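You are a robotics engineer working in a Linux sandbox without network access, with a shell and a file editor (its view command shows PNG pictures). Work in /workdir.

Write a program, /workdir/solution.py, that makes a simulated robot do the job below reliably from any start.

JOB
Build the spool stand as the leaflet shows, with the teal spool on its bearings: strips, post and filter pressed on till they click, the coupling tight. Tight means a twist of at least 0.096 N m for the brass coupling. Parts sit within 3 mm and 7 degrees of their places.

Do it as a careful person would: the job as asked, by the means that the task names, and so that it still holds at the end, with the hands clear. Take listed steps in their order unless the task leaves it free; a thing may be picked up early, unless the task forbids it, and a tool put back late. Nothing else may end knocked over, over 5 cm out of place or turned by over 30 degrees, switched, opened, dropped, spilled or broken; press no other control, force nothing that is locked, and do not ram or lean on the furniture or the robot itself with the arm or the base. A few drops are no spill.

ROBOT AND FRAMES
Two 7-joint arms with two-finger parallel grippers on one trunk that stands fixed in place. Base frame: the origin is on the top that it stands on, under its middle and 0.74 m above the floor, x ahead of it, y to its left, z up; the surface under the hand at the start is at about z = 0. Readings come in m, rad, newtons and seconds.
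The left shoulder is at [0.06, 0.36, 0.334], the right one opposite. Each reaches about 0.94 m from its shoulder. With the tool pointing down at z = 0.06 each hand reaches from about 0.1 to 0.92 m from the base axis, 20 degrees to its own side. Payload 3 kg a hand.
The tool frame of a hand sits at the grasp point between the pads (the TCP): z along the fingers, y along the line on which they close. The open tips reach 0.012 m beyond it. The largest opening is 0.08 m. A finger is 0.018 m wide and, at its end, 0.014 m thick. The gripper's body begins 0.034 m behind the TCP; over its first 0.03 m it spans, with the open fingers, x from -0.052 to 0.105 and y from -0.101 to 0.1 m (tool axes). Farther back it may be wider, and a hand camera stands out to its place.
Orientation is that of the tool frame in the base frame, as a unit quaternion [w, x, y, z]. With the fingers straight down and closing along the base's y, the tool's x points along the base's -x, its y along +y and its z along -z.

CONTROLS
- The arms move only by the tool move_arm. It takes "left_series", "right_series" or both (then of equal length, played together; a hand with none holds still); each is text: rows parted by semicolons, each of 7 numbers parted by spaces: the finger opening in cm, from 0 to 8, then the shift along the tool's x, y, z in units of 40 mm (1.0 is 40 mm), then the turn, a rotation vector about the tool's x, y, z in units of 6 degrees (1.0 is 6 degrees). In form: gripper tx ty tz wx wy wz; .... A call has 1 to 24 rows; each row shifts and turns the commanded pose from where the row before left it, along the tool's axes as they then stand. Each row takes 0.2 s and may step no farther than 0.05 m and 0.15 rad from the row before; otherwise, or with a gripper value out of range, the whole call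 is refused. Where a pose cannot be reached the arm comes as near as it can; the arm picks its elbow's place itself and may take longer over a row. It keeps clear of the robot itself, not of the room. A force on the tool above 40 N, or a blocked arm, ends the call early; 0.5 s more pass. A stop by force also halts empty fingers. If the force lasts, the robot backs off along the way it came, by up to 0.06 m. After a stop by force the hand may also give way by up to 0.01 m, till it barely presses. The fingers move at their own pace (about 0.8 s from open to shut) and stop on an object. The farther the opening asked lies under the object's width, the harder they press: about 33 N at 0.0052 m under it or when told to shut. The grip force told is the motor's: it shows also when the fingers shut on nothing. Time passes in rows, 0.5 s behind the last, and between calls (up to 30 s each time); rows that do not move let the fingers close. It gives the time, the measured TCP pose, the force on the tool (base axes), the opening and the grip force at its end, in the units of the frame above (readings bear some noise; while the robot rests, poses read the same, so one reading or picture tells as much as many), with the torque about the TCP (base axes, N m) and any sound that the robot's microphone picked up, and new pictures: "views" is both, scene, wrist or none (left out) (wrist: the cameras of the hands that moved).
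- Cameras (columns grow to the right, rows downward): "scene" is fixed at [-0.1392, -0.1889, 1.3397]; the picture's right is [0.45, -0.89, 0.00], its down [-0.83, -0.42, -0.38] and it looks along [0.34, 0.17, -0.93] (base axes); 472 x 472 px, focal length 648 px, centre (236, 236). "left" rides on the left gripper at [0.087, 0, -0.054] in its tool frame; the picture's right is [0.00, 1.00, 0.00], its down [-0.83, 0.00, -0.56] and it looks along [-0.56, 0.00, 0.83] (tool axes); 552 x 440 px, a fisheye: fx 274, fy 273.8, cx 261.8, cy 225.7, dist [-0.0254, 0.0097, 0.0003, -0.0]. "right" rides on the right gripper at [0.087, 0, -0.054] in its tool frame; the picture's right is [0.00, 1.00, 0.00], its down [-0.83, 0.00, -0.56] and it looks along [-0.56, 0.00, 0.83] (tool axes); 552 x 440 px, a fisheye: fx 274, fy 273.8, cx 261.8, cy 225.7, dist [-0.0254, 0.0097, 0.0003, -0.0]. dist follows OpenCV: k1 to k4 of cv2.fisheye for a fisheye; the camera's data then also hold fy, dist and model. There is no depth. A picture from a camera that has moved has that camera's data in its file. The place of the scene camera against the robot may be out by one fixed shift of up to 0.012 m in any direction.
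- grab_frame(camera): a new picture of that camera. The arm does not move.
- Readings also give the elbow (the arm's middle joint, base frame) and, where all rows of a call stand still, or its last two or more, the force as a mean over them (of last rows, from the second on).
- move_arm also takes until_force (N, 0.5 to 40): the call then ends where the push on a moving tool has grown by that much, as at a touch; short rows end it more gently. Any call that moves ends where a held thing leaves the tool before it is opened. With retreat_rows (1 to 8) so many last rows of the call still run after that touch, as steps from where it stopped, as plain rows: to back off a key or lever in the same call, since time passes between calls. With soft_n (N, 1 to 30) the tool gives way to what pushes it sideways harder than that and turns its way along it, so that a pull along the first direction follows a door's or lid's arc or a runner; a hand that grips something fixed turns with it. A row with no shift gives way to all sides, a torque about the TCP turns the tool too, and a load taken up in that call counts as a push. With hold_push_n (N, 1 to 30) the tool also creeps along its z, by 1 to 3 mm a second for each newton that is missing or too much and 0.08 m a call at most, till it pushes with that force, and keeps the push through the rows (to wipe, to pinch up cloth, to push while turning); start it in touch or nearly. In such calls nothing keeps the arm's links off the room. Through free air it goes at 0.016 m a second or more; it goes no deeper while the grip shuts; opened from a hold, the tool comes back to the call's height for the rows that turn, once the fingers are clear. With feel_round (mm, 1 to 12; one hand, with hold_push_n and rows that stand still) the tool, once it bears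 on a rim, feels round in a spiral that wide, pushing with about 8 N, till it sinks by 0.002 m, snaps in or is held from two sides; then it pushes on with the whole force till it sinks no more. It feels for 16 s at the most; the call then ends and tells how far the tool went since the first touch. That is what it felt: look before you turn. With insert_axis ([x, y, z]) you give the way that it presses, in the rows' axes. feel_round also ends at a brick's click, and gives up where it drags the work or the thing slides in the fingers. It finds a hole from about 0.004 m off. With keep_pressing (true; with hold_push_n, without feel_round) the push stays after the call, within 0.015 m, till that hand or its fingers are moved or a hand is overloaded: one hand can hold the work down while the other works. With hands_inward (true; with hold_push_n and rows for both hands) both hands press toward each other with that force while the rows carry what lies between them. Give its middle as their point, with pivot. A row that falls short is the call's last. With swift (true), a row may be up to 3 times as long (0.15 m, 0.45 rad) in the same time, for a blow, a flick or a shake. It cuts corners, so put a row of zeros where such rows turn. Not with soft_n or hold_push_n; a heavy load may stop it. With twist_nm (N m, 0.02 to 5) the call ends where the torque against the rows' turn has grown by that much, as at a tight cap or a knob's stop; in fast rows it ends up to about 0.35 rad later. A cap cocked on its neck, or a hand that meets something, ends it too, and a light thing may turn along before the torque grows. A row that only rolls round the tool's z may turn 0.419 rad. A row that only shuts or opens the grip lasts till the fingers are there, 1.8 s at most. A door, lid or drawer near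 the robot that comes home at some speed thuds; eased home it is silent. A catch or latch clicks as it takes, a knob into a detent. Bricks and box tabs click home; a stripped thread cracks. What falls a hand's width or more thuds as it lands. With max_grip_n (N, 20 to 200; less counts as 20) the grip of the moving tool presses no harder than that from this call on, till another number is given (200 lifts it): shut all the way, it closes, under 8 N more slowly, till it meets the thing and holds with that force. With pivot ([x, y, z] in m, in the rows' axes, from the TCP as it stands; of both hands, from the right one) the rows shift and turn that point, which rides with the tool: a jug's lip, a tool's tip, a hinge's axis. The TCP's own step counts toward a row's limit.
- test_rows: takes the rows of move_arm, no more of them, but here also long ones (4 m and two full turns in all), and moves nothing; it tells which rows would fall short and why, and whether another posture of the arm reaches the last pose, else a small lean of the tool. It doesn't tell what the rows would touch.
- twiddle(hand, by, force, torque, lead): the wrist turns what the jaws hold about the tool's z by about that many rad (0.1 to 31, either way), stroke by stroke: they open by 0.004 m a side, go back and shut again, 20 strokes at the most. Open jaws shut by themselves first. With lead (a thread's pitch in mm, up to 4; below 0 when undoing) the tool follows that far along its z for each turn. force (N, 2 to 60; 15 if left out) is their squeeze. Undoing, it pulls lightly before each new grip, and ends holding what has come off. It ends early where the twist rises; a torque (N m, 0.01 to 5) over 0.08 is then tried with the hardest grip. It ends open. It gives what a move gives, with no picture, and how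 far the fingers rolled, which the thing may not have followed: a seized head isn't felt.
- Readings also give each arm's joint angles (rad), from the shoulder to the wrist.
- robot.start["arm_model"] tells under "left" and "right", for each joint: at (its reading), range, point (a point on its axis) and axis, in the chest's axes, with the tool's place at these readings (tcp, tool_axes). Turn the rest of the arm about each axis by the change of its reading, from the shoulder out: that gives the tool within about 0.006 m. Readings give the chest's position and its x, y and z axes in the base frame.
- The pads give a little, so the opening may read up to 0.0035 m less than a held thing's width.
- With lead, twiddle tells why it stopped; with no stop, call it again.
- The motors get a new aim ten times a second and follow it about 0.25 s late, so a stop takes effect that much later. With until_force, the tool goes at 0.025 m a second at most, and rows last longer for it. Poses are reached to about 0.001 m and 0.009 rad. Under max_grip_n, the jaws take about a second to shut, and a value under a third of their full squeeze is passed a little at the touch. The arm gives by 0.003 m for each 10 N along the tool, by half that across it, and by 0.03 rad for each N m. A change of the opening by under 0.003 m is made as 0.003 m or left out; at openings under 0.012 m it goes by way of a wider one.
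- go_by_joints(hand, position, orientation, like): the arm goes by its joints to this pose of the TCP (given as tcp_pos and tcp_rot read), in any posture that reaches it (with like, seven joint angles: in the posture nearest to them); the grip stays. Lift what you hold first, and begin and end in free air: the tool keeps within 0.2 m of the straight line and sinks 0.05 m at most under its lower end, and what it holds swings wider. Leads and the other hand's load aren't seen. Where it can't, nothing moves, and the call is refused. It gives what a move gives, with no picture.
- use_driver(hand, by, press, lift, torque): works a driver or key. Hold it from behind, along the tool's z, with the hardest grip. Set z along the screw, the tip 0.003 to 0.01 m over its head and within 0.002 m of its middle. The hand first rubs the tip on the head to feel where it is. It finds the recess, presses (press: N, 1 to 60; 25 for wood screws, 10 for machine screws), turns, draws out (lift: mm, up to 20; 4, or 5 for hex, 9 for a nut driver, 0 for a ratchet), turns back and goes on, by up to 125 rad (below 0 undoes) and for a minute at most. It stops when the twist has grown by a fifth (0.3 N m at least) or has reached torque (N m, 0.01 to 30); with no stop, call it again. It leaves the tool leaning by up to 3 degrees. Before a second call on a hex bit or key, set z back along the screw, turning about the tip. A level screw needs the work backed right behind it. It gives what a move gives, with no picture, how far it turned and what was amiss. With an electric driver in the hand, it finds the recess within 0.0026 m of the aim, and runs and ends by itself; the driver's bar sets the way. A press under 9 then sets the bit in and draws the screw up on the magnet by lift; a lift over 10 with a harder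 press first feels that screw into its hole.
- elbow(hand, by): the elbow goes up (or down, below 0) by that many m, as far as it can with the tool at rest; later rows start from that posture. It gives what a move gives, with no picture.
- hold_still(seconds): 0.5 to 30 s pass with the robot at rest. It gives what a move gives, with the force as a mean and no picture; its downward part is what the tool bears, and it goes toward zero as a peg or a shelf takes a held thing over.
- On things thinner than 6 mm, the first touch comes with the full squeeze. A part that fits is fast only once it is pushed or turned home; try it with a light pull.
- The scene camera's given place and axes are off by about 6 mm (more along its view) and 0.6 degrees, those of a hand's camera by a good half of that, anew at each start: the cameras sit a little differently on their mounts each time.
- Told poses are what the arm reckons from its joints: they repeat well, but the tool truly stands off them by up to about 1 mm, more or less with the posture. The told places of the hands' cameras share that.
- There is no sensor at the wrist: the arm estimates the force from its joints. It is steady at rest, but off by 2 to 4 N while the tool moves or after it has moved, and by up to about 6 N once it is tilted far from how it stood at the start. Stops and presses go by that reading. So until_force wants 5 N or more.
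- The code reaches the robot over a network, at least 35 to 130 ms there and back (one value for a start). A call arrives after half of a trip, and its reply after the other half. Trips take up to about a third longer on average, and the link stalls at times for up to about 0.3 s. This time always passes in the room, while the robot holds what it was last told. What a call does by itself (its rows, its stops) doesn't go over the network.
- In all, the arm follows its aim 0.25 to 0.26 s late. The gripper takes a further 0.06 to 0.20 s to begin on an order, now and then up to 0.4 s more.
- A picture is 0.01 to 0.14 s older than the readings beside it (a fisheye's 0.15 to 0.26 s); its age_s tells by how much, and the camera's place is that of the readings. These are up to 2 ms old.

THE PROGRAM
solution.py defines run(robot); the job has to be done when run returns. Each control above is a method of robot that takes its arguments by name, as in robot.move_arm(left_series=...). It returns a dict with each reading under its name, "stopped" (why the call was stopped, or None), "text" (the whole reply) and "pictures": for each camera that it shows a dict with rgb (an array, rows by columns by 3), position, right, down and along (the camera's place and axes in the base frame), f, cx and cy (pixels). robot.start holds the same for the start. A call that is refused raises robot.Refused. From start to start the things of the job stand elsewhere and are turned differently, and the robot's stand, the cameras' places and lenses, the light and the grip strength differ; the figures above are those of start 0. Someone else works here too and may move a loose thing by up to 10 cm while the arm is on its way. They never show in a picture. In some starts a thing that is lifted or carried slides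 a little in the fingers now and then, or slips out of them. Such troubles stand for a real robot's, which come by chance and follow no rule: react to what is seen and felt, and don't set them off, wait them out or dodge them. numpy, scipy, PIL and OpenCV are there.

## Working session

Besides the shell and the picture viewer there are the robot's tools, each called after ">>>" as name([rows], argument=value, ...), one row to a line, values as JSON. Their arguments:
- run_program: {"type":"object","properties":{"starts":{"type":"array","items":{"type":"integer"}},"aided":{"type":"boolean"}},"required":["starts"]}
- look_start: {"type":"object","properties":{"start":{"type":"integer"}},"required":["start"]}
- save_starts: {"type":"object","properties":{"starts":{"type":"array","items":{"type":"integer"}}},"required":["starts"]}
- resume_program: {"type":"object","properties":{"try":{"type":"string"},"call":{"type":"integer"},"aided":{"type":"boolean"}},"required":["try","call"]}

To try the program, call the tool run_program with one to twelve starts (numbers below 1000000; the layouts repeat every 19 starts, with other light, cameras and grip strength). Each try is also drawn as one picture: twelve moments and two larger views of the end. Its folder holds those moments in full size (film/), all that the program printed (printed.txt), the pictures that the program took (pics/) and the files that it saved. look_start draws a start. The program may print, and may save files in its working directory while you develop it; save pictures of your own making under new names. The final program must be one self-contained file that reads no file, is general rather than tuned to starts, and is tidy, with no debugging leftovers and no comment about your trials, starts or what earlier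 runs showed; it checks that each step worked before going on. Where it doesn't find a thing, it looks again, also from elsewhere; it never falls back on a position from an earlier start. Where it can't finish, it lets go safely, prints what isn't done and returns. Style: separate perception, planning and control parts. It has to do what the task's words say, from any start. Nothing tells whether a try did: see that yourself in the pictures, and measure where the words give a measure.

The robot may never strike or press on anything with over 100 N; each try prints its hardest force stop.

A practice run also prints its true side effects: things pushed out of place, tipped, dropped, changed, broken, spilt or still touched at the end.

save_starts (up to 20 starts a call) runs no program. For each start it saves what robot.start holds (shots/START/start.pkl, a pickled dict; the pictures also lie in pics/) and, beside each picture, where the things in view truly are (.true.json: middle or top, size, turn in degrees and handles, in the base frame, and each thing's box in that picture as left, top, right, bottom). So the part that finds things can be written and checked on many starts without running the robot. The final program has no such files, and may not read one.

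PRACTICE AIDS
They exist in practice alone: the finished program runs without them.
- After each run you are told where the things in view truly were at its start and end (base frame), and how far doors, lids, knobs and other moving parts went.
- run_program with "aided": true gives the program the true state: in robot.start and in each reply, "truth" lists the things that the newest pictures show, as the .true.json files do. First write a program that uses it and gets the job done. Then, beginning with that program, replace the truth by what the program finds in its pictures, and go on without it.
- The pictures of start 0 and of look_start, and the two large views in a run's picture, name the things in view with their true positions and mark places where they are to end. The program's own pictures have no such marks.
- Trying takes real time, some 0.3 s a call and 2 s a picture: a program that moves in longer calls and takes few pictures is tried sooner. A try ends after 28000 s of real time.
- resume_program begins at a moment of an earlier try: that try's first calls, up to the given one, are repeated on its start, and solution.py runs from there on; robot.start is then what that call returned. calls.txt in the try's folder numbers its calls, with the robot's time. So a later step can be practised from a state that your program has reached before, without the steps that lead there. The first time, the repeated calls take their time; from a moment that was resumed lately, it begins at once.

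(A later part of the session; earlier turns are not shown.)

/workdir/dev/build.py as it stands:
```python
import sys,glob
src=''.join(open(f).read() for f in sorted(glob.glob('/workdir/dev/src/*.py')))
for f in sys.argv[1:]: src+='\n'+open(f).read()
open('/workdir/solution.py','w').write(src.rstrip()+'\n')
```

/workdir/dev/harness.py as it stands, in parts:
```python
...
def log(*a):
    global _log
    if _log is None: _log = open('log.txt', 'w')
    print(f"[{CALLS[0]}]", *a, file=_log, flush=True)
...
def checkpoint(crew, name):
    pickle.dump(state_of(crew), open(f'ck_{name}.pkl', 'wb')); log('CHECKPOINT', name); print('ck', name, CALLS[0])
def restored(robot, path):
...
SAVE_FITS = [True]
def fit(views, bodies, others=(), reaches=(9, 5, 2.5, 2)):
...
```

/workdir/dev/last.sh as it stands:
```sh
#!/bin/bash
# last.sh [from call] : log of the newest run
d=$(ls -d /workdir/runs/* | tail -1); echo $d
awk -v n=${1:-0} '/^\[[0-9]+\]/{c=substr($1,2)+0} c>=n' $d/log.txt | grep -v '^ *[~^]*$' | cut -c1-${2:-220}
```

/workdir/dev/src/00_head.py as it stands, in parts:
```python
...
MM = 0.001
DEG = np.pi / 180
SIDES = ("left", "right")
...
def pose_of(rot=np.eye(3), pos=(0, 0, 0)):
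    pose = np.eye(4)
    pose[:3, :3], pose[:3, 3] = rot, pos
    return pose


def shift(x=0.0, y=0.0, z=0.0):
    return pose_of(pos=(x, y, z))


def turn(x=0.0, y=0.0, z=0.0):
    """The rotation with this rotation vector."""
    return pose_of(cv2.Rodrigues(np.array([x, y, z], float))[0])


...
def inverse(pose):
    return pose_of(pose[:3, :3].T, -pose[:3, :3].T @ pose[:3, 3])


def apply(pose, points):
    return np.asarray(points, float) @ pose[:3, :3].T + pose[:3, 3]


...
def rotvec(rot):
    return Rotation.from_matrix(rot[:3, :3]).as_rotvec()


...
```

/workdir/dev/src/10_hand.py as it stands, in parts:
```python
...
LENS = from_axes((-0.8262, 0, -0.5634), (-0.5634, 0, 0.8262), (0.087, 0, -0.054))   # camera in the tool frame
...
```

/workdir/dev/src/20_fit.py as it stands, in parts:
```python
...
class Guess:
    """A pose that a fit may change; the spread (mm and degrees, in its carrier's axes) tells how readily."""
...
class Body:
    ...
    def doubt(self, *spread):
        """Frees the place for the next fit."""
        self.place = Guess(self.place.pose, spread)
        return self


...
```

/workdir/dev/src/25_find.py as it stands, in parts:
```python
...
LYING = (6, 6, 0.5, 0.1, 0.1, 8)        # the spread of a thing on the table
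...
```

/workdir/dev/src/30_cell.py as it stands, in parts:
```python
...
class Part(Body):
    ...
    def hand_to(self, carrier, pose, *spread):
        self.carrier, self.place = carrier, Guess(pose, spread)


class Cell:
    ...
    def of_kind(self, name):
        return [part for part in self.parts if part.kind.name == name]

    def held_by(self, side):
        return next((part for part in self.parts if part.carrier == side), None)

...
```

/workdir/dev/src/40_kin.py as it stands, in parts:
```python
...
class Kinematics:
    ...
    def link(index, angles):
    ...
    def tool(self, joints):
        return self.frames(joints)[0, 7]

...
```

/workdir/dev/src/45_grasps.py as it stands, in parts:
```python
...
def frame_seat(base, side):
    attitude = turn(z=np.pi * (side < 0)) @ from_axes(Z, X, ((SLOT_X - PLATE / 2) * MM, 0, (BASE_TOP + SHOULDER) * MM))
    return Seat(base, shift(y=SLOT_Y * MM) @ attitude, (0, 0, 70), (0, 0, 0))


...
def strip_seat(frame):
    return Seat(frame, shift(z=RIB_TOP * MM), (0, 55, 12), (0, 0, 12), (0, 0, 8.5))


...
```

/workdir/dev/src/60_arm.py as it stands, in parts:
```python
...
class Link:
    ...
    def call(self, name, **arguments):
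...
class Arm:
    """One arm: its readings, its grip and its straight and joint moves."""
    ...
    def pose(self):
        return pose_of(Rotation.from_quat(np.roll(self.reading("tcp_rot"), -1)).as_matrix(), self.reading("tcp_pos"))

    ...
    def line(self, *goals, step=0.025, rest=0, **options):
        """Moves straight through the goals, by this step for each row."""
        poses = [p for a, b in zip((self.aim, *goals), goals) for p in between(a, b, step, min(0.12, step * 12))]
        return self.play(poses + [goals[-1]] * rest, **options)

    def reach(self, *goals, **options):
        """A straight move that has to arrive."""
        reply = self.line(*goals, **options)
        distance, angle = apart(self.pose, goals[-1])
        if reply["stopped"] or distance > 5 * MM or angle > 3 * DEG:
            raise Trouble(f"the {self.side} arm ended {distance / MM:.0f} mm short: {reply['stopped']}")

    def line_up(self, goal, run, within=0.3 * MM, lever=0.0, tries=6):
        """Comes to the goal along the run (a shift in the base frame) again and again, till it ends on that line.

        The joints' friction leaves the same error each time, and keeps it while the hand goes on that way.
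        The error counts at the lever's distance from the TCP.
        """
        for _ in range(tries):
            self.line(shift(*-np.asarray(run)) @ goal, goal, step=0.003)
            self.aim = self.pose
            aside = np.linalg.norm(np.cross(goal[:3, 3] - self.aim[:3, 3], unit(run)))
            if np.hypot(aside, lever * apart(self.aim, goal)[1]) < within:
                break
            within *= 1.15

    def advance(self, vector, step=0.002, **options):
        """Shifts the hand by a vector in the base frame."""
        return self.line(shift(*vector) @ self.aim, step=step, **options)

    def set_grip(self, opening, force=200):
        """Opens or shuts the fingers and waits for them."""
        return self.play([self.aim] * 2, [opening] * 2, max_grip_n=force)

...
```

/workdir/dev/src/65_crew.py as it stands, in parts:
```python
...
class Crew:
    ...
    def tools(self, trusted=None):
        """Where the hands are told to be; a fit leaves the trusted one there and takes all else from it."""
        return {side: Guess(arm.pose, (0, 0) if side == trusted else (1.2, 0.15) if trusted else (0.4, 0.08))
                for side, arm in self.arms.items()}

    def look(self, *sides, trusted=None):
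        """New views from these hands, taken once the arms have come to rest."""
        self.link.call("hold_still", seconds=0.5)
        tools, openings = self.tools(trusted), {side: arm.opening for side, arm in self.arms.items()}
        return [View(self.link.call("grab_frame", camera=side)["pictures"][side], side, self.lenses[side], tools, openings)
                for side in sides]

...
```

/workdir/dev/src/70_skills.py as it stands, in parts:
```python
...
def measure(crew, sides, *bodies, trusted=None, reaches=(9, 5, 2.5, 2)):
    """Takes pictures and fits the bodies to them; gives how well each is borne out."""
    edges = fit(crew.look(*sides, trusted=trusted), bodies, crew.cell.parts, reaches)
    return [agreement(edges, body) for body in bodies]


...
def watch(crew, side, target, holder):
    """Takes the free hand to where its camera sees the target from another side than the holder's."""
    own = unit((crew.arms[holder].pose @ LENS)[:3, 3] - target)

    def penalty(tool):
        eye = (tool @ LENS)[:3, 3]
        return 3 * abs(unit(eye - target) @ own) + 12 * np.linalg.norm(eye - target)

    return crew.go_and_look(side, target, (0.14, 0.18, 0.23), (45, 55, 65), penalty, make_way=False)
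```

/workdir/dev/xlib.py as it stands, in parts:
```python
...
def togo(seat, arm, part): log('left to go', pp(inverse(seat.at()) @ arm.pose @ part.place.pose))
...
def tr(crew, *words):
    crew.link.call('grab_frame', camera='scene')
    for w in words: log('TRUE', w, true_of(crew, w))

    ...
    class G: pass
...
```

```bash
cd /workdir; dev/last.sh
```

```text
/workdir/runs/025_start15
[484] TRUE base [([0.246, 0.005, 0.007], 96.0, 0)]
[484] TRUE strip [([0.266, 0.052, 0.093], -174.0, 90), ([0.467, 0.1, 0.005], -76.0, 0)]
[484] hold [   0.13   21.65    4.30] r[89.7   0.58  0.34]
[485]   t=586.9 move r [266.7  55.5  97.6] F [ 1.4 -0.1  2.5] w7.9 g38   
[487]    fit strip 0.94 n50 [-0.09 -0.04  0.01]mm [-0.13 -1.23 -0.37]deg
[487]    fit base 0.80 n157 [ 0.31  2.35 -0.28]mm [-0.05  0.02  0.54]deg
[487]    fit frame 0.98 n63 [ 0.31 -0.15 -0.02]mm [-0.02  2.52 -0.15]deg
[487]    fit frame 0.13 n86 [-0.02  0.02  0.  ]mm [0.   0.18 0.02]deg
[488]   t=589.7 move r [266.   59.8  55.8] F [-1.4  0.1  2.6] w7.9 g38   
[490]    fit strip 1.00 n50 [ 0.12 -0.03  0.38]mm [0.03 1.53 0.1 ]deg
[490]    fit base 1.00 n76 [-0.07 -0.3   0.07]mm [ 0.01 -0.   -0.14]deg
[490]    fit frame 0.54 n48 [-0.02 -0.12  0.01]mm [0.02 0.08 0.01]deg
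[490]    fit frame 0.11 n73 [ 0.   -0.04  0.  ]mm [-0.01  0.02 -0.01]deg
[491]   t=592.4 move r [266.5  53.8  58. ] F [-1.6 -0.4  2.2] w7.9 g38   
[491] left to go [   0.09    0.08    7.44] r[ 9.79 -0.04  0.09]
[492]   t=594.0 move r [267.3  48.9  56.9] F [-1.   0.7  1.9] w7.9 g38   
[492] left to go [  -0.16   -1.03    2.48] r[ 9.79 -0.04  0.09]
[494]    fit strip 1.00 n50 [ 0.05 -0.    0.06]mm [-0.17  0.21  0.01]deg
[494]    fit base 0.98 n98 [ 0.38 -3.72 -0.03]mm [-0.    0.   -0.64]deg
[494]    fit frame 0.53 n49 [ 0.16 -0.11 -0.01]mm [-0.01  1.59 -0.05]deg
[494]    fit frame 0.19 n73 [-0.02  0.05 -0.  ]mm [ 0.02 -0.29  0.02]deg
[494] RESULT pushed 3.848458621638176
[494] left to go [   0.26   -0.28    6.42] r[8.11 0.64 0.26]
[495] TRUE base [([0.246, 0.001, 0.007], 95.0, 0)]
[495] TRUE strip [([0.268, 0.045, 0.036], -174.0, 99), ([0.467, 0.1, 0.005], -76.0, 0)]
[495] CHECKPOINT hung
```

```bash
cd /workdir; cat > dev/x1.py <<'E'
@guarded
def run(robot, box):
    crew = box['crew'] = restored(robot, '/workdir/runs/022_start15/ck_s1.pkl')
    cell = crew.cell; base = cell.of_kind('base')[0]; F = cell.of_kind('frame')
    side = 'right'; part = cell.held_by(side); arm = crew.arms[side]
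    seat = strip_seat(F[0]); n = F[0].pose()[:3, 2]
    at = lambda y, z, roll: seat.at((0, y * MM, z * MM)) @ turn(x=roll * DEG) @ inverse(part.place.pose)
    def err(g): return np.round((g[:3,3]-arm.pose[:3,3]) @ F[0].pose()[:3,:3] / MM, 2)
    for L, step in ((6, 3), (12, 3), (12, 6), (20, 5)):
      for rep in range(2):
        arm.reach(at(70, 15, 10), step=0.012); arm.reach(at(30 - 2 * rep, 15, 10), step=0.012)
        g = at(30, 10, 10); out = []
        for k in range(3):
            arm.line(shift(*L * MM * n) @ g, g, step=step * MM); arm.aim = arm.pose; out.append(err(g))
        for k in range(3):
            arm.advance(-0.003 * n, 0.001); g = shift(*-0.003 * n) @ g; out.append(err(g))
        log('RESULT', L, step, *out)
E
python3 dev/build.py dev/harness.py dev/xlib.py dev/x1.py
```

```text
(no output)
```

>>> resume_program(try="022_start15", call=483)

```text
start 15: the program ran to its end; ended at 681 s after 64 calls; force stops 0; side effects: rs cheek is still touched; picture: runs/026_start15/film.png
truly, at the start (base frame, m): white stand base middle [0.246, 0.004, 0.007], turned 96.0 degrees; blue side frame middle [0.435, -0.091, 0.012], turned -44.0 degrees; blue side frame middle [0.308, 0.157, 0.012], turned -87.0 degrees; ball bearing middle [0.189, -0.129, 0.015], turned -73.0 degrees; ball bearing middle [0.229, -0.117, 0.015], turned -73.0 degrees; ball bearing middle [0.27, -0.105, 0.015], turned -73.0 degrees; ball bearing middle [0.31, -0.093, 0.015], turned -73.0 degrees; teal filament spool middle [0.333, -0.261, 0.084], turned -10.0 degrees; yellow cover strip middle [0.381, 0.131, 0.005], turned -88.0 degrees; yellow cover strip middle [0.467, 0.1, 0.005], turned -76.0 degrees; blue guide post middle [0.238, 0.302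, 0.01], turned -96.0 degrees; brass coupling middle [0.461, 0.241, 0.009], turned 46.0 degrees; pink dust filter middle [0.23, 0.144, 0.011], turned 8.0 degrees; leaflet middle [0.62, -0.055, 0.133], turned -91.0 degrees; blue radio module middle [0.425, -0.395, 0.007], turned -90.0 degrees; green motor driver middle [0.415, -0.45, 0.011], turned -90.0 degrees
truly, at the end (base frame, m): white stand base middle [0.246, 0.005, 0.007], turned 96.0 degrees; blue side frame middle [0.274, -0.017, 0.027], turned 6.0 degrees; blue side frame middle [0.269, 0.033, 0.027], turned -174.0 degrees; ball bearing middle [0.32, -0.017, 0.037], turned -178.0 degrees; ball bearing middle [0.23, -0.025, 0.037], turned -177.0 degrees; ball bearing middle [0.224, 0.03, 0.037], turned 0.0 degrees; ball bearing middle [0.313, 0.04, 0.037], turned -174.0 degrees; teal filament spool middle [0.333, -0.261, 0.084], turned -10.0 degrees; yellow cover strip middle [0.267, 0.041, 0.066], turned -174.0 degrees; yellow cover strip middle [0.467, 0.1, 0.005], turned -76.0 degrees; blue guide post middle [0.238, 0.302, 0.01], turned -96.0 degrees; brass coupling middle [0.461, 0.241, 0.009], turned 46.0 degrees; pink dust filter middle [0.23, 0.144, 0.011], turned 8.0 degrees; grey bearing holder middle [0.249, -0.111, 0.008], turned -73.0 degrees; grey spool chock middle [0.333, -0.261, 0.011], turned -100.0 degrees; leaflet middle [0.62, -0.055, 0.133], turned -91.0 degrees
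```

```bash
cd /workdir; dev/last.sh | grep RESULT
```

```text
[491] RESULT 6 3 [ 0.34 -0.06  0.13] [ 0.04 -0.16  0.1 ] [-0.38  0.24  0.26] [-0.27  0.32  0.09] [-0.57  0.69 -0.02] [-0.5  -0.23  0.09]
[499] RESULT 6 3 [0.15 0.44 0.02] [-0.41 -0.96 -0.35] [0.1  0.64 0.52] [-0.08  0.72  0.21] [-0.22  1.2  -0.49] [0.56 0.76 0.61]
[507] RESULT 12 3 [ 0.62 -0.46  0.36] [0.23 0.54 0.23] [-0.36 -0.26  0.06] [-0.35  0.02 -0.12] [0.32 0.39 0.07] [ 0.03 -0.13 -0.15]
[515] RESULT 12 3 [0.15 0.54 0.02] [ 0.13 -0.26  0.21] [ 0.13 -0.16  0.21] [ 0.17 -0.48 -0.27] [0.66 0.29 0.71] [0.62 0.27 0.01]
[523] RESULT 12 6 [ 0.56  0.04 -0.04] [-0.9  -0.06 -0.5 ] [-0.2   0.14  0.48] [0.59 0.51 0.48] [0.32 0.29 0.07] [ 0.63  0.37 -0.08]
[531] RESULT 12 6 [ 0.26 -0.26 -0.08] [0.02 0.34 0.3 ] [ 0.56  0.04 -0.04] [0.32 0.01 0.25] [ 0.28 -0.4  -0.45] [ 0.26 -0.13 -0.43]
[539] RESULT 20 5 [0.02 0.34 0.3 ] [ 0.41  0.05 -0.56] [-0.37 -0.95 -0.75] [-0.63 -0.48 -0.36] [-0.48  0.09  0.08] [-0.48  0.17 -0.1 ]
[547] RESULT 20 5 [ 0.21  0.25 -0.58] [ 0.51 -0.15 -0.55] [ 0.08 -0.96  0.7 ] [-0.43 -0.49  0.67] [-0.31 -0.21  0.3 ] [-0.64  0.07  0.48]
```

```bash
cd /workdir; cat > dev/x1.py <<'E'
@guarded
def run(robot, box):
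    crew = box['crew'] = restored(robot, '/workdir/runs/022_start15/ck_s1.pkl')
    cell = crew.cell; base = cell.of_kind('base')[0]; F = cell.of_kind('frame')
    side = 'right'; part = cell.held_by(side); arm = crew.arms[side]
    seat = strip_seat(F[0]); n = F[0].pose()[:3, 2]
    at = lambda y, z, roll: seat.at((0, y * MM, z * MM)) @ turn(x=roll * DEG) @ inverse(part.place.pose)
    def err(g): return np.round((g[:3,3]-arm.pose[:3,3]) @ F[0].pose()[:3,:3] / MM, 2), np.round(rotvec(g[:3,:3] @ arm.pose[:3,:3].T) @ F[0].pose()[:3,:3] / DEG, 2)
    g = at(30, 10, 10)
    arm.reach(g, step=0.012)
    def go(*G, step=0.003, rest=0):
        arm.line(*G, step=step, rest=rest); arm.aim = G[-1]; log('RESULT', *err(G[-1]), arm.joints)
    log('RESULT same run')
    for k in range(6): go(shift(*0.012 * n) @ g, g)
    log('RESULT rest')
    for k in range(3): crew.link.call('hold_still', seconds=1); log('RESULT', *err(g), arm.joints)
    log('RESULT zero rows')
    for k in range(3): go(g)
    log('RESULT same run slow')
    for k in range(4): go(shift(*0.006 * n) @ g, g, step=0.001)
    log('RESULT same run fast')
    for k in range(4): go(shift(*0.03 * n) @ g, g, step=0.015)
    log('RESULT 1mm steps')
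    for k in range(8): go(shift(*-0.001 * (k + 1) * n) @ g)
E
python3 dev/build.py dev/harness.py dev/xlib.py dev/x1.py
```

```text
(no output)
```

>>> resume_program(try="022_start15", call=483)

```text
start 15: the program ran to its end; ended at 631 s after 29 calls; force stops 0; side effects: rs cheek is still touched; picture: runs/027_start15/film.png
truly, at the start (base frame, m): white stand base middle [0.246, 0.004, 0.007], turned 96.0 degrees; blue side frame middle [0.435, -0.091, 0.012], turned -44.0 degrees; blue side frame middle [0.308, 0.157, 0.012], turned -87.0 degrees; ball bearing middle [0.189, -0.129, 0.015], turned -73.0 degrees; ball bearing middle [0.229, -0.117, 0.015], turned -73.0 degrees; ball bearing middle [0.27, -0.105, 0.015], turned -73.0 degrees; ball bearing middle [0.31, -0.093, 0.015], turned -73.0 degrees; teal filament spool middle [0.333, -0.261, 0.084], turned -10.0 degrees; yellow cover strip middle [0.381, 0.131, 0.005], turned -88.0 degrees; yellow cover strip middle [0.467, 0.1, 0.005], turned -76.0 degrees; blue guide post middle [0.238, 0.302, 0.01], turned -96.0 degrees; brass coupling middle [0.461, 0.241, 0.009], turned 46.0 degrees; pink dust filter middle [0.23, 0.144, 0.011], turned 8.0 degrees; leaflet middle [0.62, -0.055, 0.133], turned -91.0 degrees; blue radio module middle [0.425, -0.395, 0.007], turned -90.0 degrees; green motor driver middle [0.415, -0.45, 0.011], turned -90.0 degrees
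truly, at the end (base frame, m): white stand base middle [0.246, 0.005, 0.007], turned 96.0 degrees; blue side frame middle [0.274, -0.017, 0.027], turned 6.0 degrees; blue side frame middle [0.269, 0.033, 0.027], turned -174.0 degrees; ball bearing middle [0.32, -0.017, 0.037], turned -178.0 degrees; ball bearing middle [0.23, -0.025, 0.037], turned -177.0 degrees; ball bearing middle [0.224, 0.03, 0.037], turned 0.0 degrees; ball bearing middle [0.313, 0.04, 0.037], turned -174.0 degrees; teal filament spool middle [0.333, -0.261, 0.084], turned -10.0 degrees; yellow cover strip middle [0.268, 0.041, 0.066], turned -174.0 degrees; yellow cover strip middle [0.467, 0.1, 0.005], turned -76.0 degrees; blue guide post middle [0.238, 0.302, 0.01], turned -96.0 degrees; brass coupling middle [0.461, 0.241, 0.009], turned 46.0 degrees; pink dust filter middle [0.23, 0.144, 0.011], turned 8.0 degrees; grey bearing holder middle [0.249, -0.111, 0.008], turned -73.0 degrees; grey spool chock middle [0.333, -0.261, 0.011], turned -100.0 degrees; leaflet middle [0.62, -0.055, 0.133], turned -91.0 degrees
```

```bash
cd /workdir; dev/last.sh | grep RESULT
```

```text
[484] RESULT same run
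[485] RESULT [ 0.05 -0.06  0.  ] [-0.04 -0.04  0.23] [ 1.018  0.274  0.098  2.421 -0.19   0.599  1.171]
[486] RESULT [0.11 0.44 0.42] [-0.04 -0.04  0.23] [ 1.016  0.274  0.099  2.421 -0.19   0.597  1.171]
[487] RESULT [ 0.03 -0.46  0.2 ] [-0.04 -0.04  0.23] [ 1.014  0.272  0.101  2.421 -0.19   0.599  1.171]
[488] RESULT [-0.21  0.34  0.58] [-0.04 -0.04  0.23] [ 1.012  0.274  0.101  2.423 -0.192  0.597  1.173]
[489] RESULT [0.63 0.24 0.27] [-0.04 -0.04  0.23] [ 1.011  0.276  0.103  2.421 -0.192  0.599  1.171]
[490] RESULT [0.72 0.14 0.38] [-0.04 -0.04  0.23] [ 1.009  0.274  0.105  2.421 -0.194  0.599  1.173]
[490] RESULT rest
[491] RESULT [0.52 0.24 0.36] [-0.04 -0.04  0.23] [ 1.011  0.276  0.105  2.421 -0.194  0.599  1.173]
[492] RESULT [0.52 0.24 0.36] [-0.04 -0.04  0.23] [ 1.011  0.276  0.105  2.421 -0.194  0.599  1.173]
[493] RESULT [0.52 0.24 0.36] [-0.04 -0.04  0.23] [ 1.011  0.276  0.105  2.421 -0.194  0.599  1.173]
[493] RESULT zero rows
[494] RESULT [0.52 0.24 0.36] [-0.04 -0.04  0.23] [ 1.011  0.276  0.105  2.421 -0.194  0.599  1.173]
[495] RESULT [0.52 0.24 0.36] [-0.04 -0.04  0.23] [ 1.011  0.276  0.105  2.421 -0.194  0.599  1.173]
[496] RESULT [0.52 0.24 0.36] [-0.04 -0.04  0.23] [ 1.011  0.276  0.105  2.421 -0.194  0.599  1.173]
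[496] RESULT same run slow
[497] RESULT [0.32 0.34 0.34] [-0.04 -0.04  0.23] [ 1.009  0.274  0.105  2.421 -0.194  0.597  1.173]
[498] RESULT [0.41 0.44 0.45] [-0.04 -0.04  0.23] [ 1.009  0.276  0.105  2.421 -0.195  0.597  1.173]
[499] RESULT [0.2  0.64 0.53] [-0.04 -0.04  0.23] [ 1.009  0.276  0.106  2.421 -0.195  0.597  1.175]
[500] RESULT [ 0.32 -0.06  0.33] [-0.04 -0.04  0.23] [ 1.007  0.274  0.106  2.421 -0.195  0.599  1.175]
[500] RESULT same run fast
[501] RESULT [-0.1  -0.46  0.49] [ 0.07 -0.04  0.23] [ 1.004  0.272  0.11   2.423 -0.195  0.597  1.175]
[502] RESULT [0.59 0.34 0.67] [ 0.07 -0.04  0.23] [ 1.     0.274  0.113  2.423 -0.197  0.597  1.175]
[503] RESULT [ 0.59 -0.46  0.66] [-0.03 -0.03  0.11] [ 0.997  0.274  0.115  2.421 -0.197  0.599  1.175]
[504] RESULT [0.74 0.24 0.18] [-0.04 -0.04  0.23] [ 0.993  0.276  0.119  2.421 -0.201  0.599  1.176]
[504] RESULT 1mm steps
[505] RESULT [0.21 0.53 0.33] [-0.04 -0.04  0.23] [ 0.995  0.274  0.119  2.423 -0.201  0.597  1.178]
[506] RESULT [0.6  0.62 0.48] [-0.04 -0.04  0.23] [ 0.993  0.272  0.117  2.426 -0.201  0.595  1.176]
[507] RESULT [0.22 0.72 0.24] [-0.04 -0.04  0.23] [ 0.993  0.271  0.117  2.429 -0.202  0.593  1.176]
[508] RESULT [-0.21  0.71  0.41] [-0.04 -0.04  0.23] [ 0.991  0.269  0.117  2.433 -0.202  0.592  1.176]
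[509] RESULT [0.35 0.8  0.77] [-0.04 -0.04  0.23] [ 0.99   0.267  0.117  2.435 -0.202  0.592  1.175]
[510] RESULT [-0.42  0.69  0.4 ] [-0.04 -0.04  0.23] [ 0.99   0.265  0.117  2.438 -0.202  0.59   1.175]
[511] RESULT [0.32 0.88 0.98] [-0.04 -0.04  0.23] [ 0.988  0.264  0.115  2.442 -0.202  0.588  1.171]
[512] RESULT [-0.03  0.57  0.45] [-0.03 -0.03  0.11] [ 0.988  0.262  0.117  2.443 -0.202  0.588  1.171]
```

```bash
cd /workdir; cat > dev/x1.py <<'E'
@guarded
def run(robot, box):
    crew = box['crew'] = restored(robot, '/workdir/runs/022_start15/ck_s1.pkl')
    cell = crew.cell; base = cell.of_kind('base')[0]; F = cell.of_kind('frame')
    side = 'right'; part = cell.held_by(side); arm = crew.arms[side]
    SAVE_FITS[0] = False
    seat = strip_seat(F[0]); n = F[0].pose()[:3, 2]
    at = lambda y, z, roll: seat.at((0, y * MM, z * MM)) @ turn(x=roll * DEG) @ inverse(part.place.pose)
    g = at(30, 10, 10)
    arm.reach(g, step=0.012)
    measure(crew, [side], base.doubt(*LYING), trusted=side); base.doubt(0, 0)
    R = F[0].pose()[:3,:3]; out = []
    def go(*G, step=0.003):
        arm.line(*G, step=step); arm.aim = G[-1]; first = arm.pose
        v = crew.look(side, trusted=side)[0]
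        told = arm.pose; cam = np.array(v.picture['position'])
        v.tools[side] = Guess(pose_of(g[:3,:3], told[:3,3]), (3, 0.01))
        fit([v], [base], cell.parts, (4, 2, 2))
        f = lambda p: np.round((p - G[-1][:3, 3]) @ R / MM, 2)
        log('RESULT first', f(first[:3,3]), 'told', f(told[:3,3]), 'seen', f(v.tools[side].pose[:3,3]), 'cam', f(cam - g[:3,:3] @ LENS[:3,3]), 'fk', f(arm.kinematics.tool(arm.joints)[:3,3]))
        out.append(dict(pic=v.picture, r=dict(crew.link.readings, pictures=None)))
    for k in range(10): go(shift(*0.012 * n) @ g, g)
    for k in range(6): go(shift(*-0.001 * (k + 1) * n) @ g)
    pickle.dump(out, open('out.pkl', 'wb'))
E
python3 dev/build.py dev/harness.py dev/xlib.py dev/x1.py
```

```text
(no output)
```

>>> resume_program(try="022_start15", call=483)

```text
start 15: the program ran to its end; ended at 635 s after 51 calls; force stops 0; side effects: rs cheek is still touched; picture: runs/028_start15/film.png
truly, at the start (base frame, m): white stand base middle [0.246, 0.004, 0.007], turned 96.0 degrees; blue side frame middle [0.435, -0.091, 0.012], turned -44.0 degrees; blue side frame middle [0.308, 0.157, 0.012], turned -87.0 degrees; ball bearing middle [0.189, -0.129, 0.015], turned -73.0 degrees; ball bearing middle [0.229, -0.117, 0.015], turned -73.0 degrees; ball bearing middle [0.27, -0.105, 0.015], turned -73.0 degrees; ball bearing middle [0.31, -0.093, 0.015], turned -73.0 degrees; teal filament spool middle [0.333, -0.261, 0.084], turned -10.0 degrees; yellow cover strip middle [0.381, 0.131, 0.005], turned -88.0 degrees; yellow cover strip middle [0.467, 0.1, 0.005], turned -76.0 degrees; blue guide post middle [0.238, 0.302, 0.01], turned -96.0 degrees; brass coupling middle [0.461, 0.241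, 0.009], turned 46.0 degrees; pink dust filter middle [0.23, 0.144, 0.011], turned 8.0 degrees; leaflet middle [0.62, -0.055, 0.133], turned -91.0 degrees; blue radio module middle [0.425, -0.395, 0.007], turned -90.0 degrees; green motor driver middle [0.415, -0.45, 0.011], turned -90.0 degrees
truly, at the end (base frame, m): white stand base middle [0.246, 0.005, 0.007], turned 96.0 degrees; blue side frame middle [0.274, -0.017, 0.027], turned 6.0 degrees; blue side frame middle [0.269, 0.033, 0.027], turned -174.0 degrees; ball bearing middle [0.32, -0.017, 0.037], turned -178.0 degrees; ball bearing middle [0.23, -0.025, 0.037], turned -177.0 degrees; ball bearing middle [0.224, 0.03, 0.037], turned 0.0 degrees; ball bearing middle [0.313, 0.04, 0.037], turned -174.0 degrees; teal filament spool middle [0.333, -0.261, 0.084], turned -10.0 degrees; yellow cover strip middle [0.268, 0.043, 0.066], turned -174.0 degrees; yellow cover strip middle [0.467, 0.1, 0.005], turned -76.0 degrees; blue guide post middle [0.238, 0.302, 0.01], turned -96.0 degrees; brass coupling middle [0.461, 0.241, 0.009], turned 46.0 degrees; pink dust filter middle [0.23, 0.144, 0.011], turned 8.0 degrees; grey bearing holder middle [0.249, -0.111, 0.008], turned -73.0 degrees; grey spool chock middle [0.333, -0.261, 0.011], turned -100.0 degrees; leaflet middle [0.62, -0.055, 0.133], turned -91.0 degrees
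```

```bash
cd /workdir; dev/last.sh | grep RESULT; python3 - <<'E'
import pickle,glob
o=pickle.load(open(sorted(glob.glob('runs/*/out.pkl'))[-1],'rb'))
for k in (0,1,2):
    print({a:b for a,b in o[k]['pic'].items() if a!='rgb'}); print({a:b for a,b in o[k]['r'].items() if a.startswith('right')})
E
```

```text
[489] RESULT first [-0.36  0.76  0.07] told [-0.35  0.56 -0.03] seen [-0.24  0.7  -0.27] cam [ 0.99  0.15 -0.04] fk [0.03 0.3  0.06]
[492] RESULT first [-0.55  0.46 -0.06] told [-0.35  0.06 -0.04] seen [-0.42  0.34 -0.43] cam [ 0.81 -0.15 -0.16] fk [-0.79  0.3  -0.46]
[495] RESULT first [-0.56  0.36  0.04] told [-0.46  0.16  0.05] seen [-0.52  0.4  -0.35] cam [ 0.69 -0.05 -0.07] fk [-0.99 -0.    0.09]
[498] RESULT first [-0.07  0.36  0.2 ] told [-0.07  0.16  0.2 ] seen [-0.16  0.43 -0.21] cam [ 0.98 -0.06  0.06] fk [0.06 0.35 0.14]
[501] RESULT first [0.04 0.16 0.11] told [0.12 0.26 0.22] seen [ 0.05  0.43 -0.19] cam [ 1.28 -0.06  0.09] fk [0.52 0.37 0.45]
[504] RESULT first [-0.39  0.76  0.37] told [-0.21  0.56  0.49] seen [-0.3   0.86  0.03] cam [0.86 0.34 0.25] fk [-0.25  0.87  0.71]
[507] RESULT first [-0.36  0.46  0.07] told [-0.36  0.36  0.06] seen [-0.46  0.46 -0.19] cam [ 0.68 -0.05  0.03] fk [-0.97  0.07  0.19]
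[510] RESULT first [-0.36  0.26  0.06] told [-0.27  0.16  0.17] seen [-0.4   0.2  -0.19] cam [ 0.78 -0.25  0.04] fk [-0.12  0.09  0.75]
[513] RESULT first [-0.13  0.26 -0.21] told [-0.04  0.16 -0.1 ] seen [-0.08  0.21 -0.41] cam [ 1.1  -0.25 -0.13] fk [ 0.46 -0.47 -0.1 ]
[516] RESULT first [-0.27  0.76  0.18] told [-0.09  0.66  0.3 ] seen [-0.18  0.68 -0.05] cam [0.97 0.24 0.16] fk [0.19 0.95 1.08]
[519] RESULT first [-0.51  0.57 -0.36] told [-0.42  0.47 -0.25] seen [-0.67  0.64 -0.36] cam [ 0.5   0.05 -0.1 ] fk [-0.74  0.78  0.04]
[522] RESULT first [-0.23  0.48 -0.13] told [-0.13  0.38 -0.12] seen [-0.25  0.63 -0.24] cam [0.99 0.16 0.05] fk [-0.18  0.46  0.32]
[525] RESULT first [0.35 0.38 0.13] told [0.35 0.28 0.13] seen [ 0.14  0.59 -0.1 ] cam [ 1.26 -0.03  0.38] fk [0.6  0.26 0.15]
[528] RESULT first [-0.46 -0.   -0.68] told [-0.38  0.1  -0.56] seen [-0.44  0.49 -0.53] cam [ 0.71 -0.32 -0.1 ] fk [ 0.54 -0.51 -0.27]
[531] RESULT first [ 0.19 -0.3  -0.21] told [ 0.08 -0.2  -0.12] seen [-0.01  0.42 -0.4 ] cam [ 1.23 -0.51 -0.15] fk [0.93 0.25 0.15]
[534] RESULT first [-0.14 -0.09 -0.75] told [-0.07  0.01 -0.54] seen [-0.5   0.32 -0.79] cam [ 0.77 -0.6  -0.51] fk [-0.59  0.05  0.02]
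{'position': array([0.1785, 0.053 , 0.1425]), 'right': array([-0.1056,  0.9811, -0.1627]), 'down': array([0.8178, 0.1787, 0.5471]), 'along': array([ 0.5657, -0.0754, -0.8211]), 'f': 274.0, 'cx': 261.8, 'cy': 225.7, 'fy': 273.8, 'dist': array([-0.0254,  0.0097,  0.0003, -0.    ]), 'model': 'fisheye', 'age_s': 0.196}
{'right_tcp_pos': [0.2667, 0.0536, 0.0887], 'right_tcp_rot': [-0.001, -0.053, 0.995, -0.082], 'right_wrist_force': [0.0, 0.6, 3.8], 'right_ft_torque': [-0.09, 0.0, -0.01], 'right_gripper_width': 0.0079, 'right_grasp_force': 38.3, 'right_joint angles': [1.016, 0.274, 0.099, 2.419, -0.187, 0.602, 1.169], 'right_elbow': [0.14, -0.2159, 0.616], 'right_mean force': [-0.03, 0.7, 3.76], "right joints allow a turn about the tool's z of": [1.047, -5.411]}
{'position': array([0.1787, 0.0529, 0.1422]), 'right': array([-0.1056,  0.9811, -0.1627]), 'down': array([0.8178, 0.1788, 0.5471]), 'along': array([ 0.5657, -0.0753, -0.8211]), 'f': 274.0, 'cx': 261.8, 'cy': 225.7, 'fy': 273.8, 'dist': array([-0.0254,  0.0097,  0.0003, -0.    ]), 'model': 'fisheye', 'age_s': 0.191}
{'right_tcp_pos': [0.2667, 0.0536, 0.0882], 'right_tcp_rot': [-0.001, -0.053, 0.995, -0.082], 'right_wrist_force': [-0.6, 1.0, 1.5], 'right_ft_torque': [-0.2, -0.05, 0.1], 'right_gripper_width': 0.0079, 'right_grasp_force': 38.5, 'right_joint angles': [1.014, 0.274, 0.099, 2.419, -0.188, 0.602, 1.169], 'right_elbow': [0.14, -0.2159, 0.616], 'right_mean force': [-0.59, 1.03, 1.4], "right joints allow a turn about the tool's z of": [1.047, -5.411]}
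{'position': array([0.1788, 0.053 , 0.1423]), 'right': array([-0.1056,  0.9811, -0.1627]), 'down': array([0.8178, 0.1788, 0.5471]), 'along': array([ 0.5657, -0.0753, -0.8211]), 'f': 274.0, 'cx': 261.8, 'cy': 225.7, 'fy': 273.8, 'dist': array([-0.0254,  0.0097,  0.0003, -0.    ]), 'model': 'fisheye', 'age_s': 0.216}
{'right_tcp_pos': [0.2668, 0.0537, 0.0883], 'right_tcp_rot': [-0.001, -0.053, 0.995, -0.082], 'right_wrist_force': [-0.3, 0.7, 2.0], 'right_ft_torque': [-0.24, 0.31, -0.14], 'right_gripper_width': 0.0079, 'right_grasp_force': 37.7, 'right_joint angles': [1.012, 0.276, 0.101, 2.417, -0.188, 0.602, 1.169], 'right_elbow': [0.14, -0.2159, 0.616], 'right_mean force': [-0.27, 0.75, 1.9], "right joints allow a turn about the tool's z of": [1.047, -5.411]}
```

```bash
cd /workdir; python3 - <<'E'
import re,numpy as np,pickle,glob
np.set_printoptions(precision=2,suppress=True,linewidth=170)
for run in ('027','028'):
    L=[l for l in open(glob.glob(f'runs/{run}*/log.txt')[0]) if ' move ' in l]
    A=np.array([[float(x) for x in re.findall(r'-?\d+\.\d*',l.split('move r')[1])[:6]] for l in L])
    A=A[1:18] if run=='027' else A[1:11]
    print(np.c_[A[:,:3]-A[:,:3].mean(0),A[:,3:]])
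    for k in range(3): 
        p=np.polyfit(A[:,3+k],A[:,k],1); print(k,p,np.std(A[:,k]),np.std(A[:,k]-np.polyval(p,A[:,3+k])))
o=pickle.load(open(glob.glob('runs/028*/out.pkl')[0],'rb'))
print(np.array([np.r_[x['pic']['along'],x['pic']['right']] for x in o])*1e3)
E
```

```text
[[-0.34  0.35  0.2  -0.1   0.5   2.1 ]
 [-0.24 -0.05 -0.3  -2.6   1.1   2.3 ]
 [-0.34  0.15  0.6  -0.1   0.3   1.3 ]
 [-0.54 -0.25 -0.2  -0.6  -1.7   2.1 ]
 [ 0.26  0.15 -0.1  -0.4   1.9   2.3 ]
 [ 0.36  0.05  0.   -0.8   0.9   2.8 ]
 [ 0.16  0.05 -0.1  -0.9   0.8   2.7 ]
 [ 0.16  0.05 -0.1  -1.    0.8   2.7 ]
 [ 0.16  0.05 -0.1  -0.9   0.8   2.8 ]
 [-0.04  0.05 -0.2  -0.9   0.3   1.6 ]
 [ 0.06 -0.05 -0.3  -2.5   1.1   1.2 ]
 [-0.14 -0.15 -0.5  -1.    0.8   2.5 ]
 [-0.04  0.05  0.2  -0.3  -1.2   2.8 ]
 [-0.44 -0.15  0.6  -0.6   2.4   1.9 ]
 [ 0.26 -0.25 -0.2  -1.3   2.4   2.  ]
 [ 0.26 -0.25  0.6  -0.7   1.7   2.8 ]
 [ 0.36  0.25 -0.1  -1.2   1.8   1.3 ]]
0 [ -0.07 266.67] 0.28063201039709984 0.27656508441102556
1 [-0.01 53.26] 0.16844495368560367 0.1682158887711123
2 [-0.01 88.02] 0.3217598666159353 0.32173161808845496
[[ 0.06 -0.01  0.3  -0.1   0.7   3.8 ]
 [ 0.26 -0.11  0.   -0.6   1.    1.4 ]
 [ 0.26 -0.01 -0.1  -0.3   0.7   1.9 ]
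 [-0.24  0.09 -0.1  -0.7   1.1   1.8 ]
 [-0.34 -0.01 -0.3  -1.8  -1.8   2.4 ]
 [ 0.06  0.29  0.3  -1.5   1.4   0.6 ]
 [ 0.06 -0.01  0.   -0.9   1.4   1.1 ]
 [ 0.06 -0.01 -0.2  -1.1   0.1   2.7 ]
 [-0.14 -0.31 -0.2  -2.6   0.6   1.9 ]
 [-0.04  0.09  0.3  -2.7   0.4   0.4 ]]
0 [  0.11 266.77] 0.1854723699099066 0.1602675246181458
1 [ 0.03 53.69] 0.14456832294800934 0.14210180700370645
2 [-0.06 88.71] 0.21447610589527388 0.20611590485395953
[[ 565.7  -75.4 -821.1 -105.6  981.1 -162.7]
 [ 565.7  -75.3 -821.1 -105.6  981.1 -162.7]
 [ 565.7  -75.3 -821.1 -105.6  981.1 -162.7]
 [ 565.7  -75.3 -821.1 -105.6  981.1 -162.7]
 [ 565.7  -75.3 -821.1 -105.6  981.1 -162.7]
 [ 565.7  -75.3 -821.1 -105.6  981.1 -162.7]
 [ 565.8  -75.3 -821.1 -105.6  981.1 -162.7]
 [ 565.7  -75.3 -821.1 -105.6  981.1 -162.7]
 [ 565.7  -75.3 -821.1 -105.6  981.1 -162.7]
 [ 565.7  -75.3 -821.1 -105.6  981.1 -162.7]
 [ 565.8  -75.6 -821.1 -104.9  981.1 -162.7]
 [ 565.8  -75.5 -821.1 -104.7  981.2 -162.4]
 [ 565.9  -75.7 -821.1 -105.2  981.1 -162.8]
 [ 565.9  -75.9 -821.1 -104.9  981.1 -163. ]
 [ 566.   -75.7 -821.  -104.8  981.1 -162.6]
 [ 566.   -75.2 -821.  -105.1  981.1 -162.4]]
```

```bash
cd /workdir
python3 - <<'E'
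p='dev/src/60_arm.py'; s=open(p).read()
a=s.index("    def line_up("); b=s.index("    def advance(")
s=s[:a]+'''    def creep(self, goal, run):
        """Comes to the goal along the run (a shift in the base frame) in short moves, each of which sharpens the aim."""
        for share in np.linspace(1, 0, 5):
            self.reach(shift(*-share * np.asarray(run)) @ goal, step=0.006)

'''+s[b:]
open(p,'w').write(s)
p='dev/src/70_skills.py'; s=open(p).read()
s=s.replace("(0.14, 0.18, 0.23), (45, 55, 65)","(0.15, 0.19, 0.23, 0.28), (45, 55, 65)")
open(p,'w').write(s)
E
cat > dev/x1.py <<'E'
@guarded
def run(robot, box):
    crew = box['crew'] = restored(robot, '/workdir/runs/022_start15/ck_s1.pkl')
    cell = crew.cell; base = cell.of_kind('base')[0]; F = cell.of_kind('frame')
    side = 'right'; part = cell.held_by(side); arm = crew.arms[side]
    for f, s in zip(F, (1, -1)): f.hand_to(base, frame_seat(base, s).pose, 0, 0)
    seat = strip_seat(F[0]); n = F[0].pose()[:3, 2]
    at = lambda y, z, roll: seat.at((0, y * MM, z * MM)) @ turn(x=roll * DEG) @ inverse(part.place.pose)
    arm.reach(at(30, 14, 10), step=0.012)
    measure(crew, [side], base.doubt(*LYING), trusted=side)
    arm.reach(at(0, 14, 10), step=0.012)
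    crew.arms['left'].set_grip(0.08)
    log('watch', watch(crew, 'left', seat.at()[:3, 3], side))
    for k in range(4):
        for z in (14, 12):
            arm.reach(at(0, z, 10), step=0.012)
            part.doubt(.5, .2, .5, 1, 2, 1); base.doubt(1, 1, .3, .05, .05, .5)
            for f in F: f.place.spread = Guess(f.place.pose, (.2, .2, .1, .2, 1.5, .2)).spread
            measure(crew, SIDES, part, base, *F, trusted=side)
        arm.creep(at(0, 7.5, 10), -0.005 * n); togo(seat, arm, part)
        arm.advance(-0.005 * n, 0.001); togo(seat, arm, part)
        pin = apply(seat.at(), (0, 0, 0))
        measure(crew, SIDES, part.doubt(.5, .2, .5, 1, 2, 1), base.doubt(3, 3, .1, .02, .02, 2), *F, trusted=side, reaches=(15, 9, 5, 2.5))
        pushed = (pin - apply(seat.at(), (0, 0, 0))) @ n / MM
        log('RESULT pushed', pushed); togo(seat, arm, part)
        tr(crew, 'base', 'strip')
        if pushed < 2: break
        arm.advance(0.008 * n)
    checkpoint(crew, 'hung')
E
python3 dev/build.py dev/harness.py dev/xlib.py dev/x1.py
```

```text
(no output)
```

>>> resume_program(try="022_start15", call=483, aided=true)

```text
start 15: the program ran to its end; ended at 653 s after 83 calls; force stops 0; side effects: rs cheek is still touched; picture: runs/029_start15/film.png
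truly, at the start (base frame, m): white stand base middle [0.246, 0.004, 0.007], turned 96.0 degrees; blue side frame middle [0.435, -0.091, 0.012], turned -44.0 degrees; blue side frame middle [0.308, 0.157, 0.012], turned -87.0 degrees; ball bearing middle [0.189, -0.129, 0.015], turned -73.0 degrees; ball bearing middle [0.229, -0.117, 0.015], turned -73.0 degrees; ball bearing middle [0.27, -0.105, 0.015], turned -73.0 degrees; ball bearing middle [0.31, -0.093, 0.015], turned -73.0 degrees; teal filament spool middle [0.333, -0.261, 0.084], turned -10.0 degrees; yellow cover strip middle [0.381, 0.131, 0.005], turned -88.0 degrees; yellow cover strip middle [0.467, 0.1, 0.005], turned -76.0 degrees; blue guide post middle [0.238, 0.302, 0.01], turned -96.0 degrees; brass coupling middle [0.461, 0.241, 0.009], turned 46.0 degrees; pink dust filter middle [0.23, 0.144, 0.011], turned 8.0 degrees; leaflet middle [0.62, -0.055, 0.133], turned -91.0 degrees; blue radio module middle [0.425, -0.395, 0.007], turned -90.0 degrees; green motor driver middle [0.415, -0.45, 0.011], turned -90.0 degrees
truly, at the end (base frame, m): white stand base middle [0.246, -0.009, 0.007], turned 93.0 degrees; blue side frame middle [0.274, -0.033, 0.027], turned 3.0 degrees; blue side frame middle [0.271, 0.016, 0.028], turned -177.0 degrees; ball bearing middle [0.319, -0.036, 0.037], turned 178.0 degrees; ball bearing middle [0.229, -0.039, 0.037], turned 177.0 degrees; ball bearing middle [0.226, 0.019, 0.038], turned -2.0 degrees; ball bearing middle [0.316, 0.025, 0.039], turned 179.0 degrees; teal filament spool middle [0.333, -0.261, 0.084], turned -10.0 degrees; yellow cover strip middle [0.27, 0.031, 0.038], turned -177.0 degrees; yellow cover strip middle [0.467, 0.1,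 0.005], turned -76.0 degrees; blue guide post middle [0.238, 0.302, 0.01], turned -96.0 degrees; brass coupling middle [0.461, 0.241, 0.009], turned 46.0 degrees; pink dust filter middle [0.23, 0.144, 0.011], turned 8.0 degrees; grey bearing holder middle [0.249, -0.111, 0.008], turned -73.0 degrees; grey spool chock middle [0.333, -0.261, 0.011], turned -100.0 degrees; leaflet middle [0.62, -0.055, 0.133], turned -91.0 degrees
ck hung 565
```

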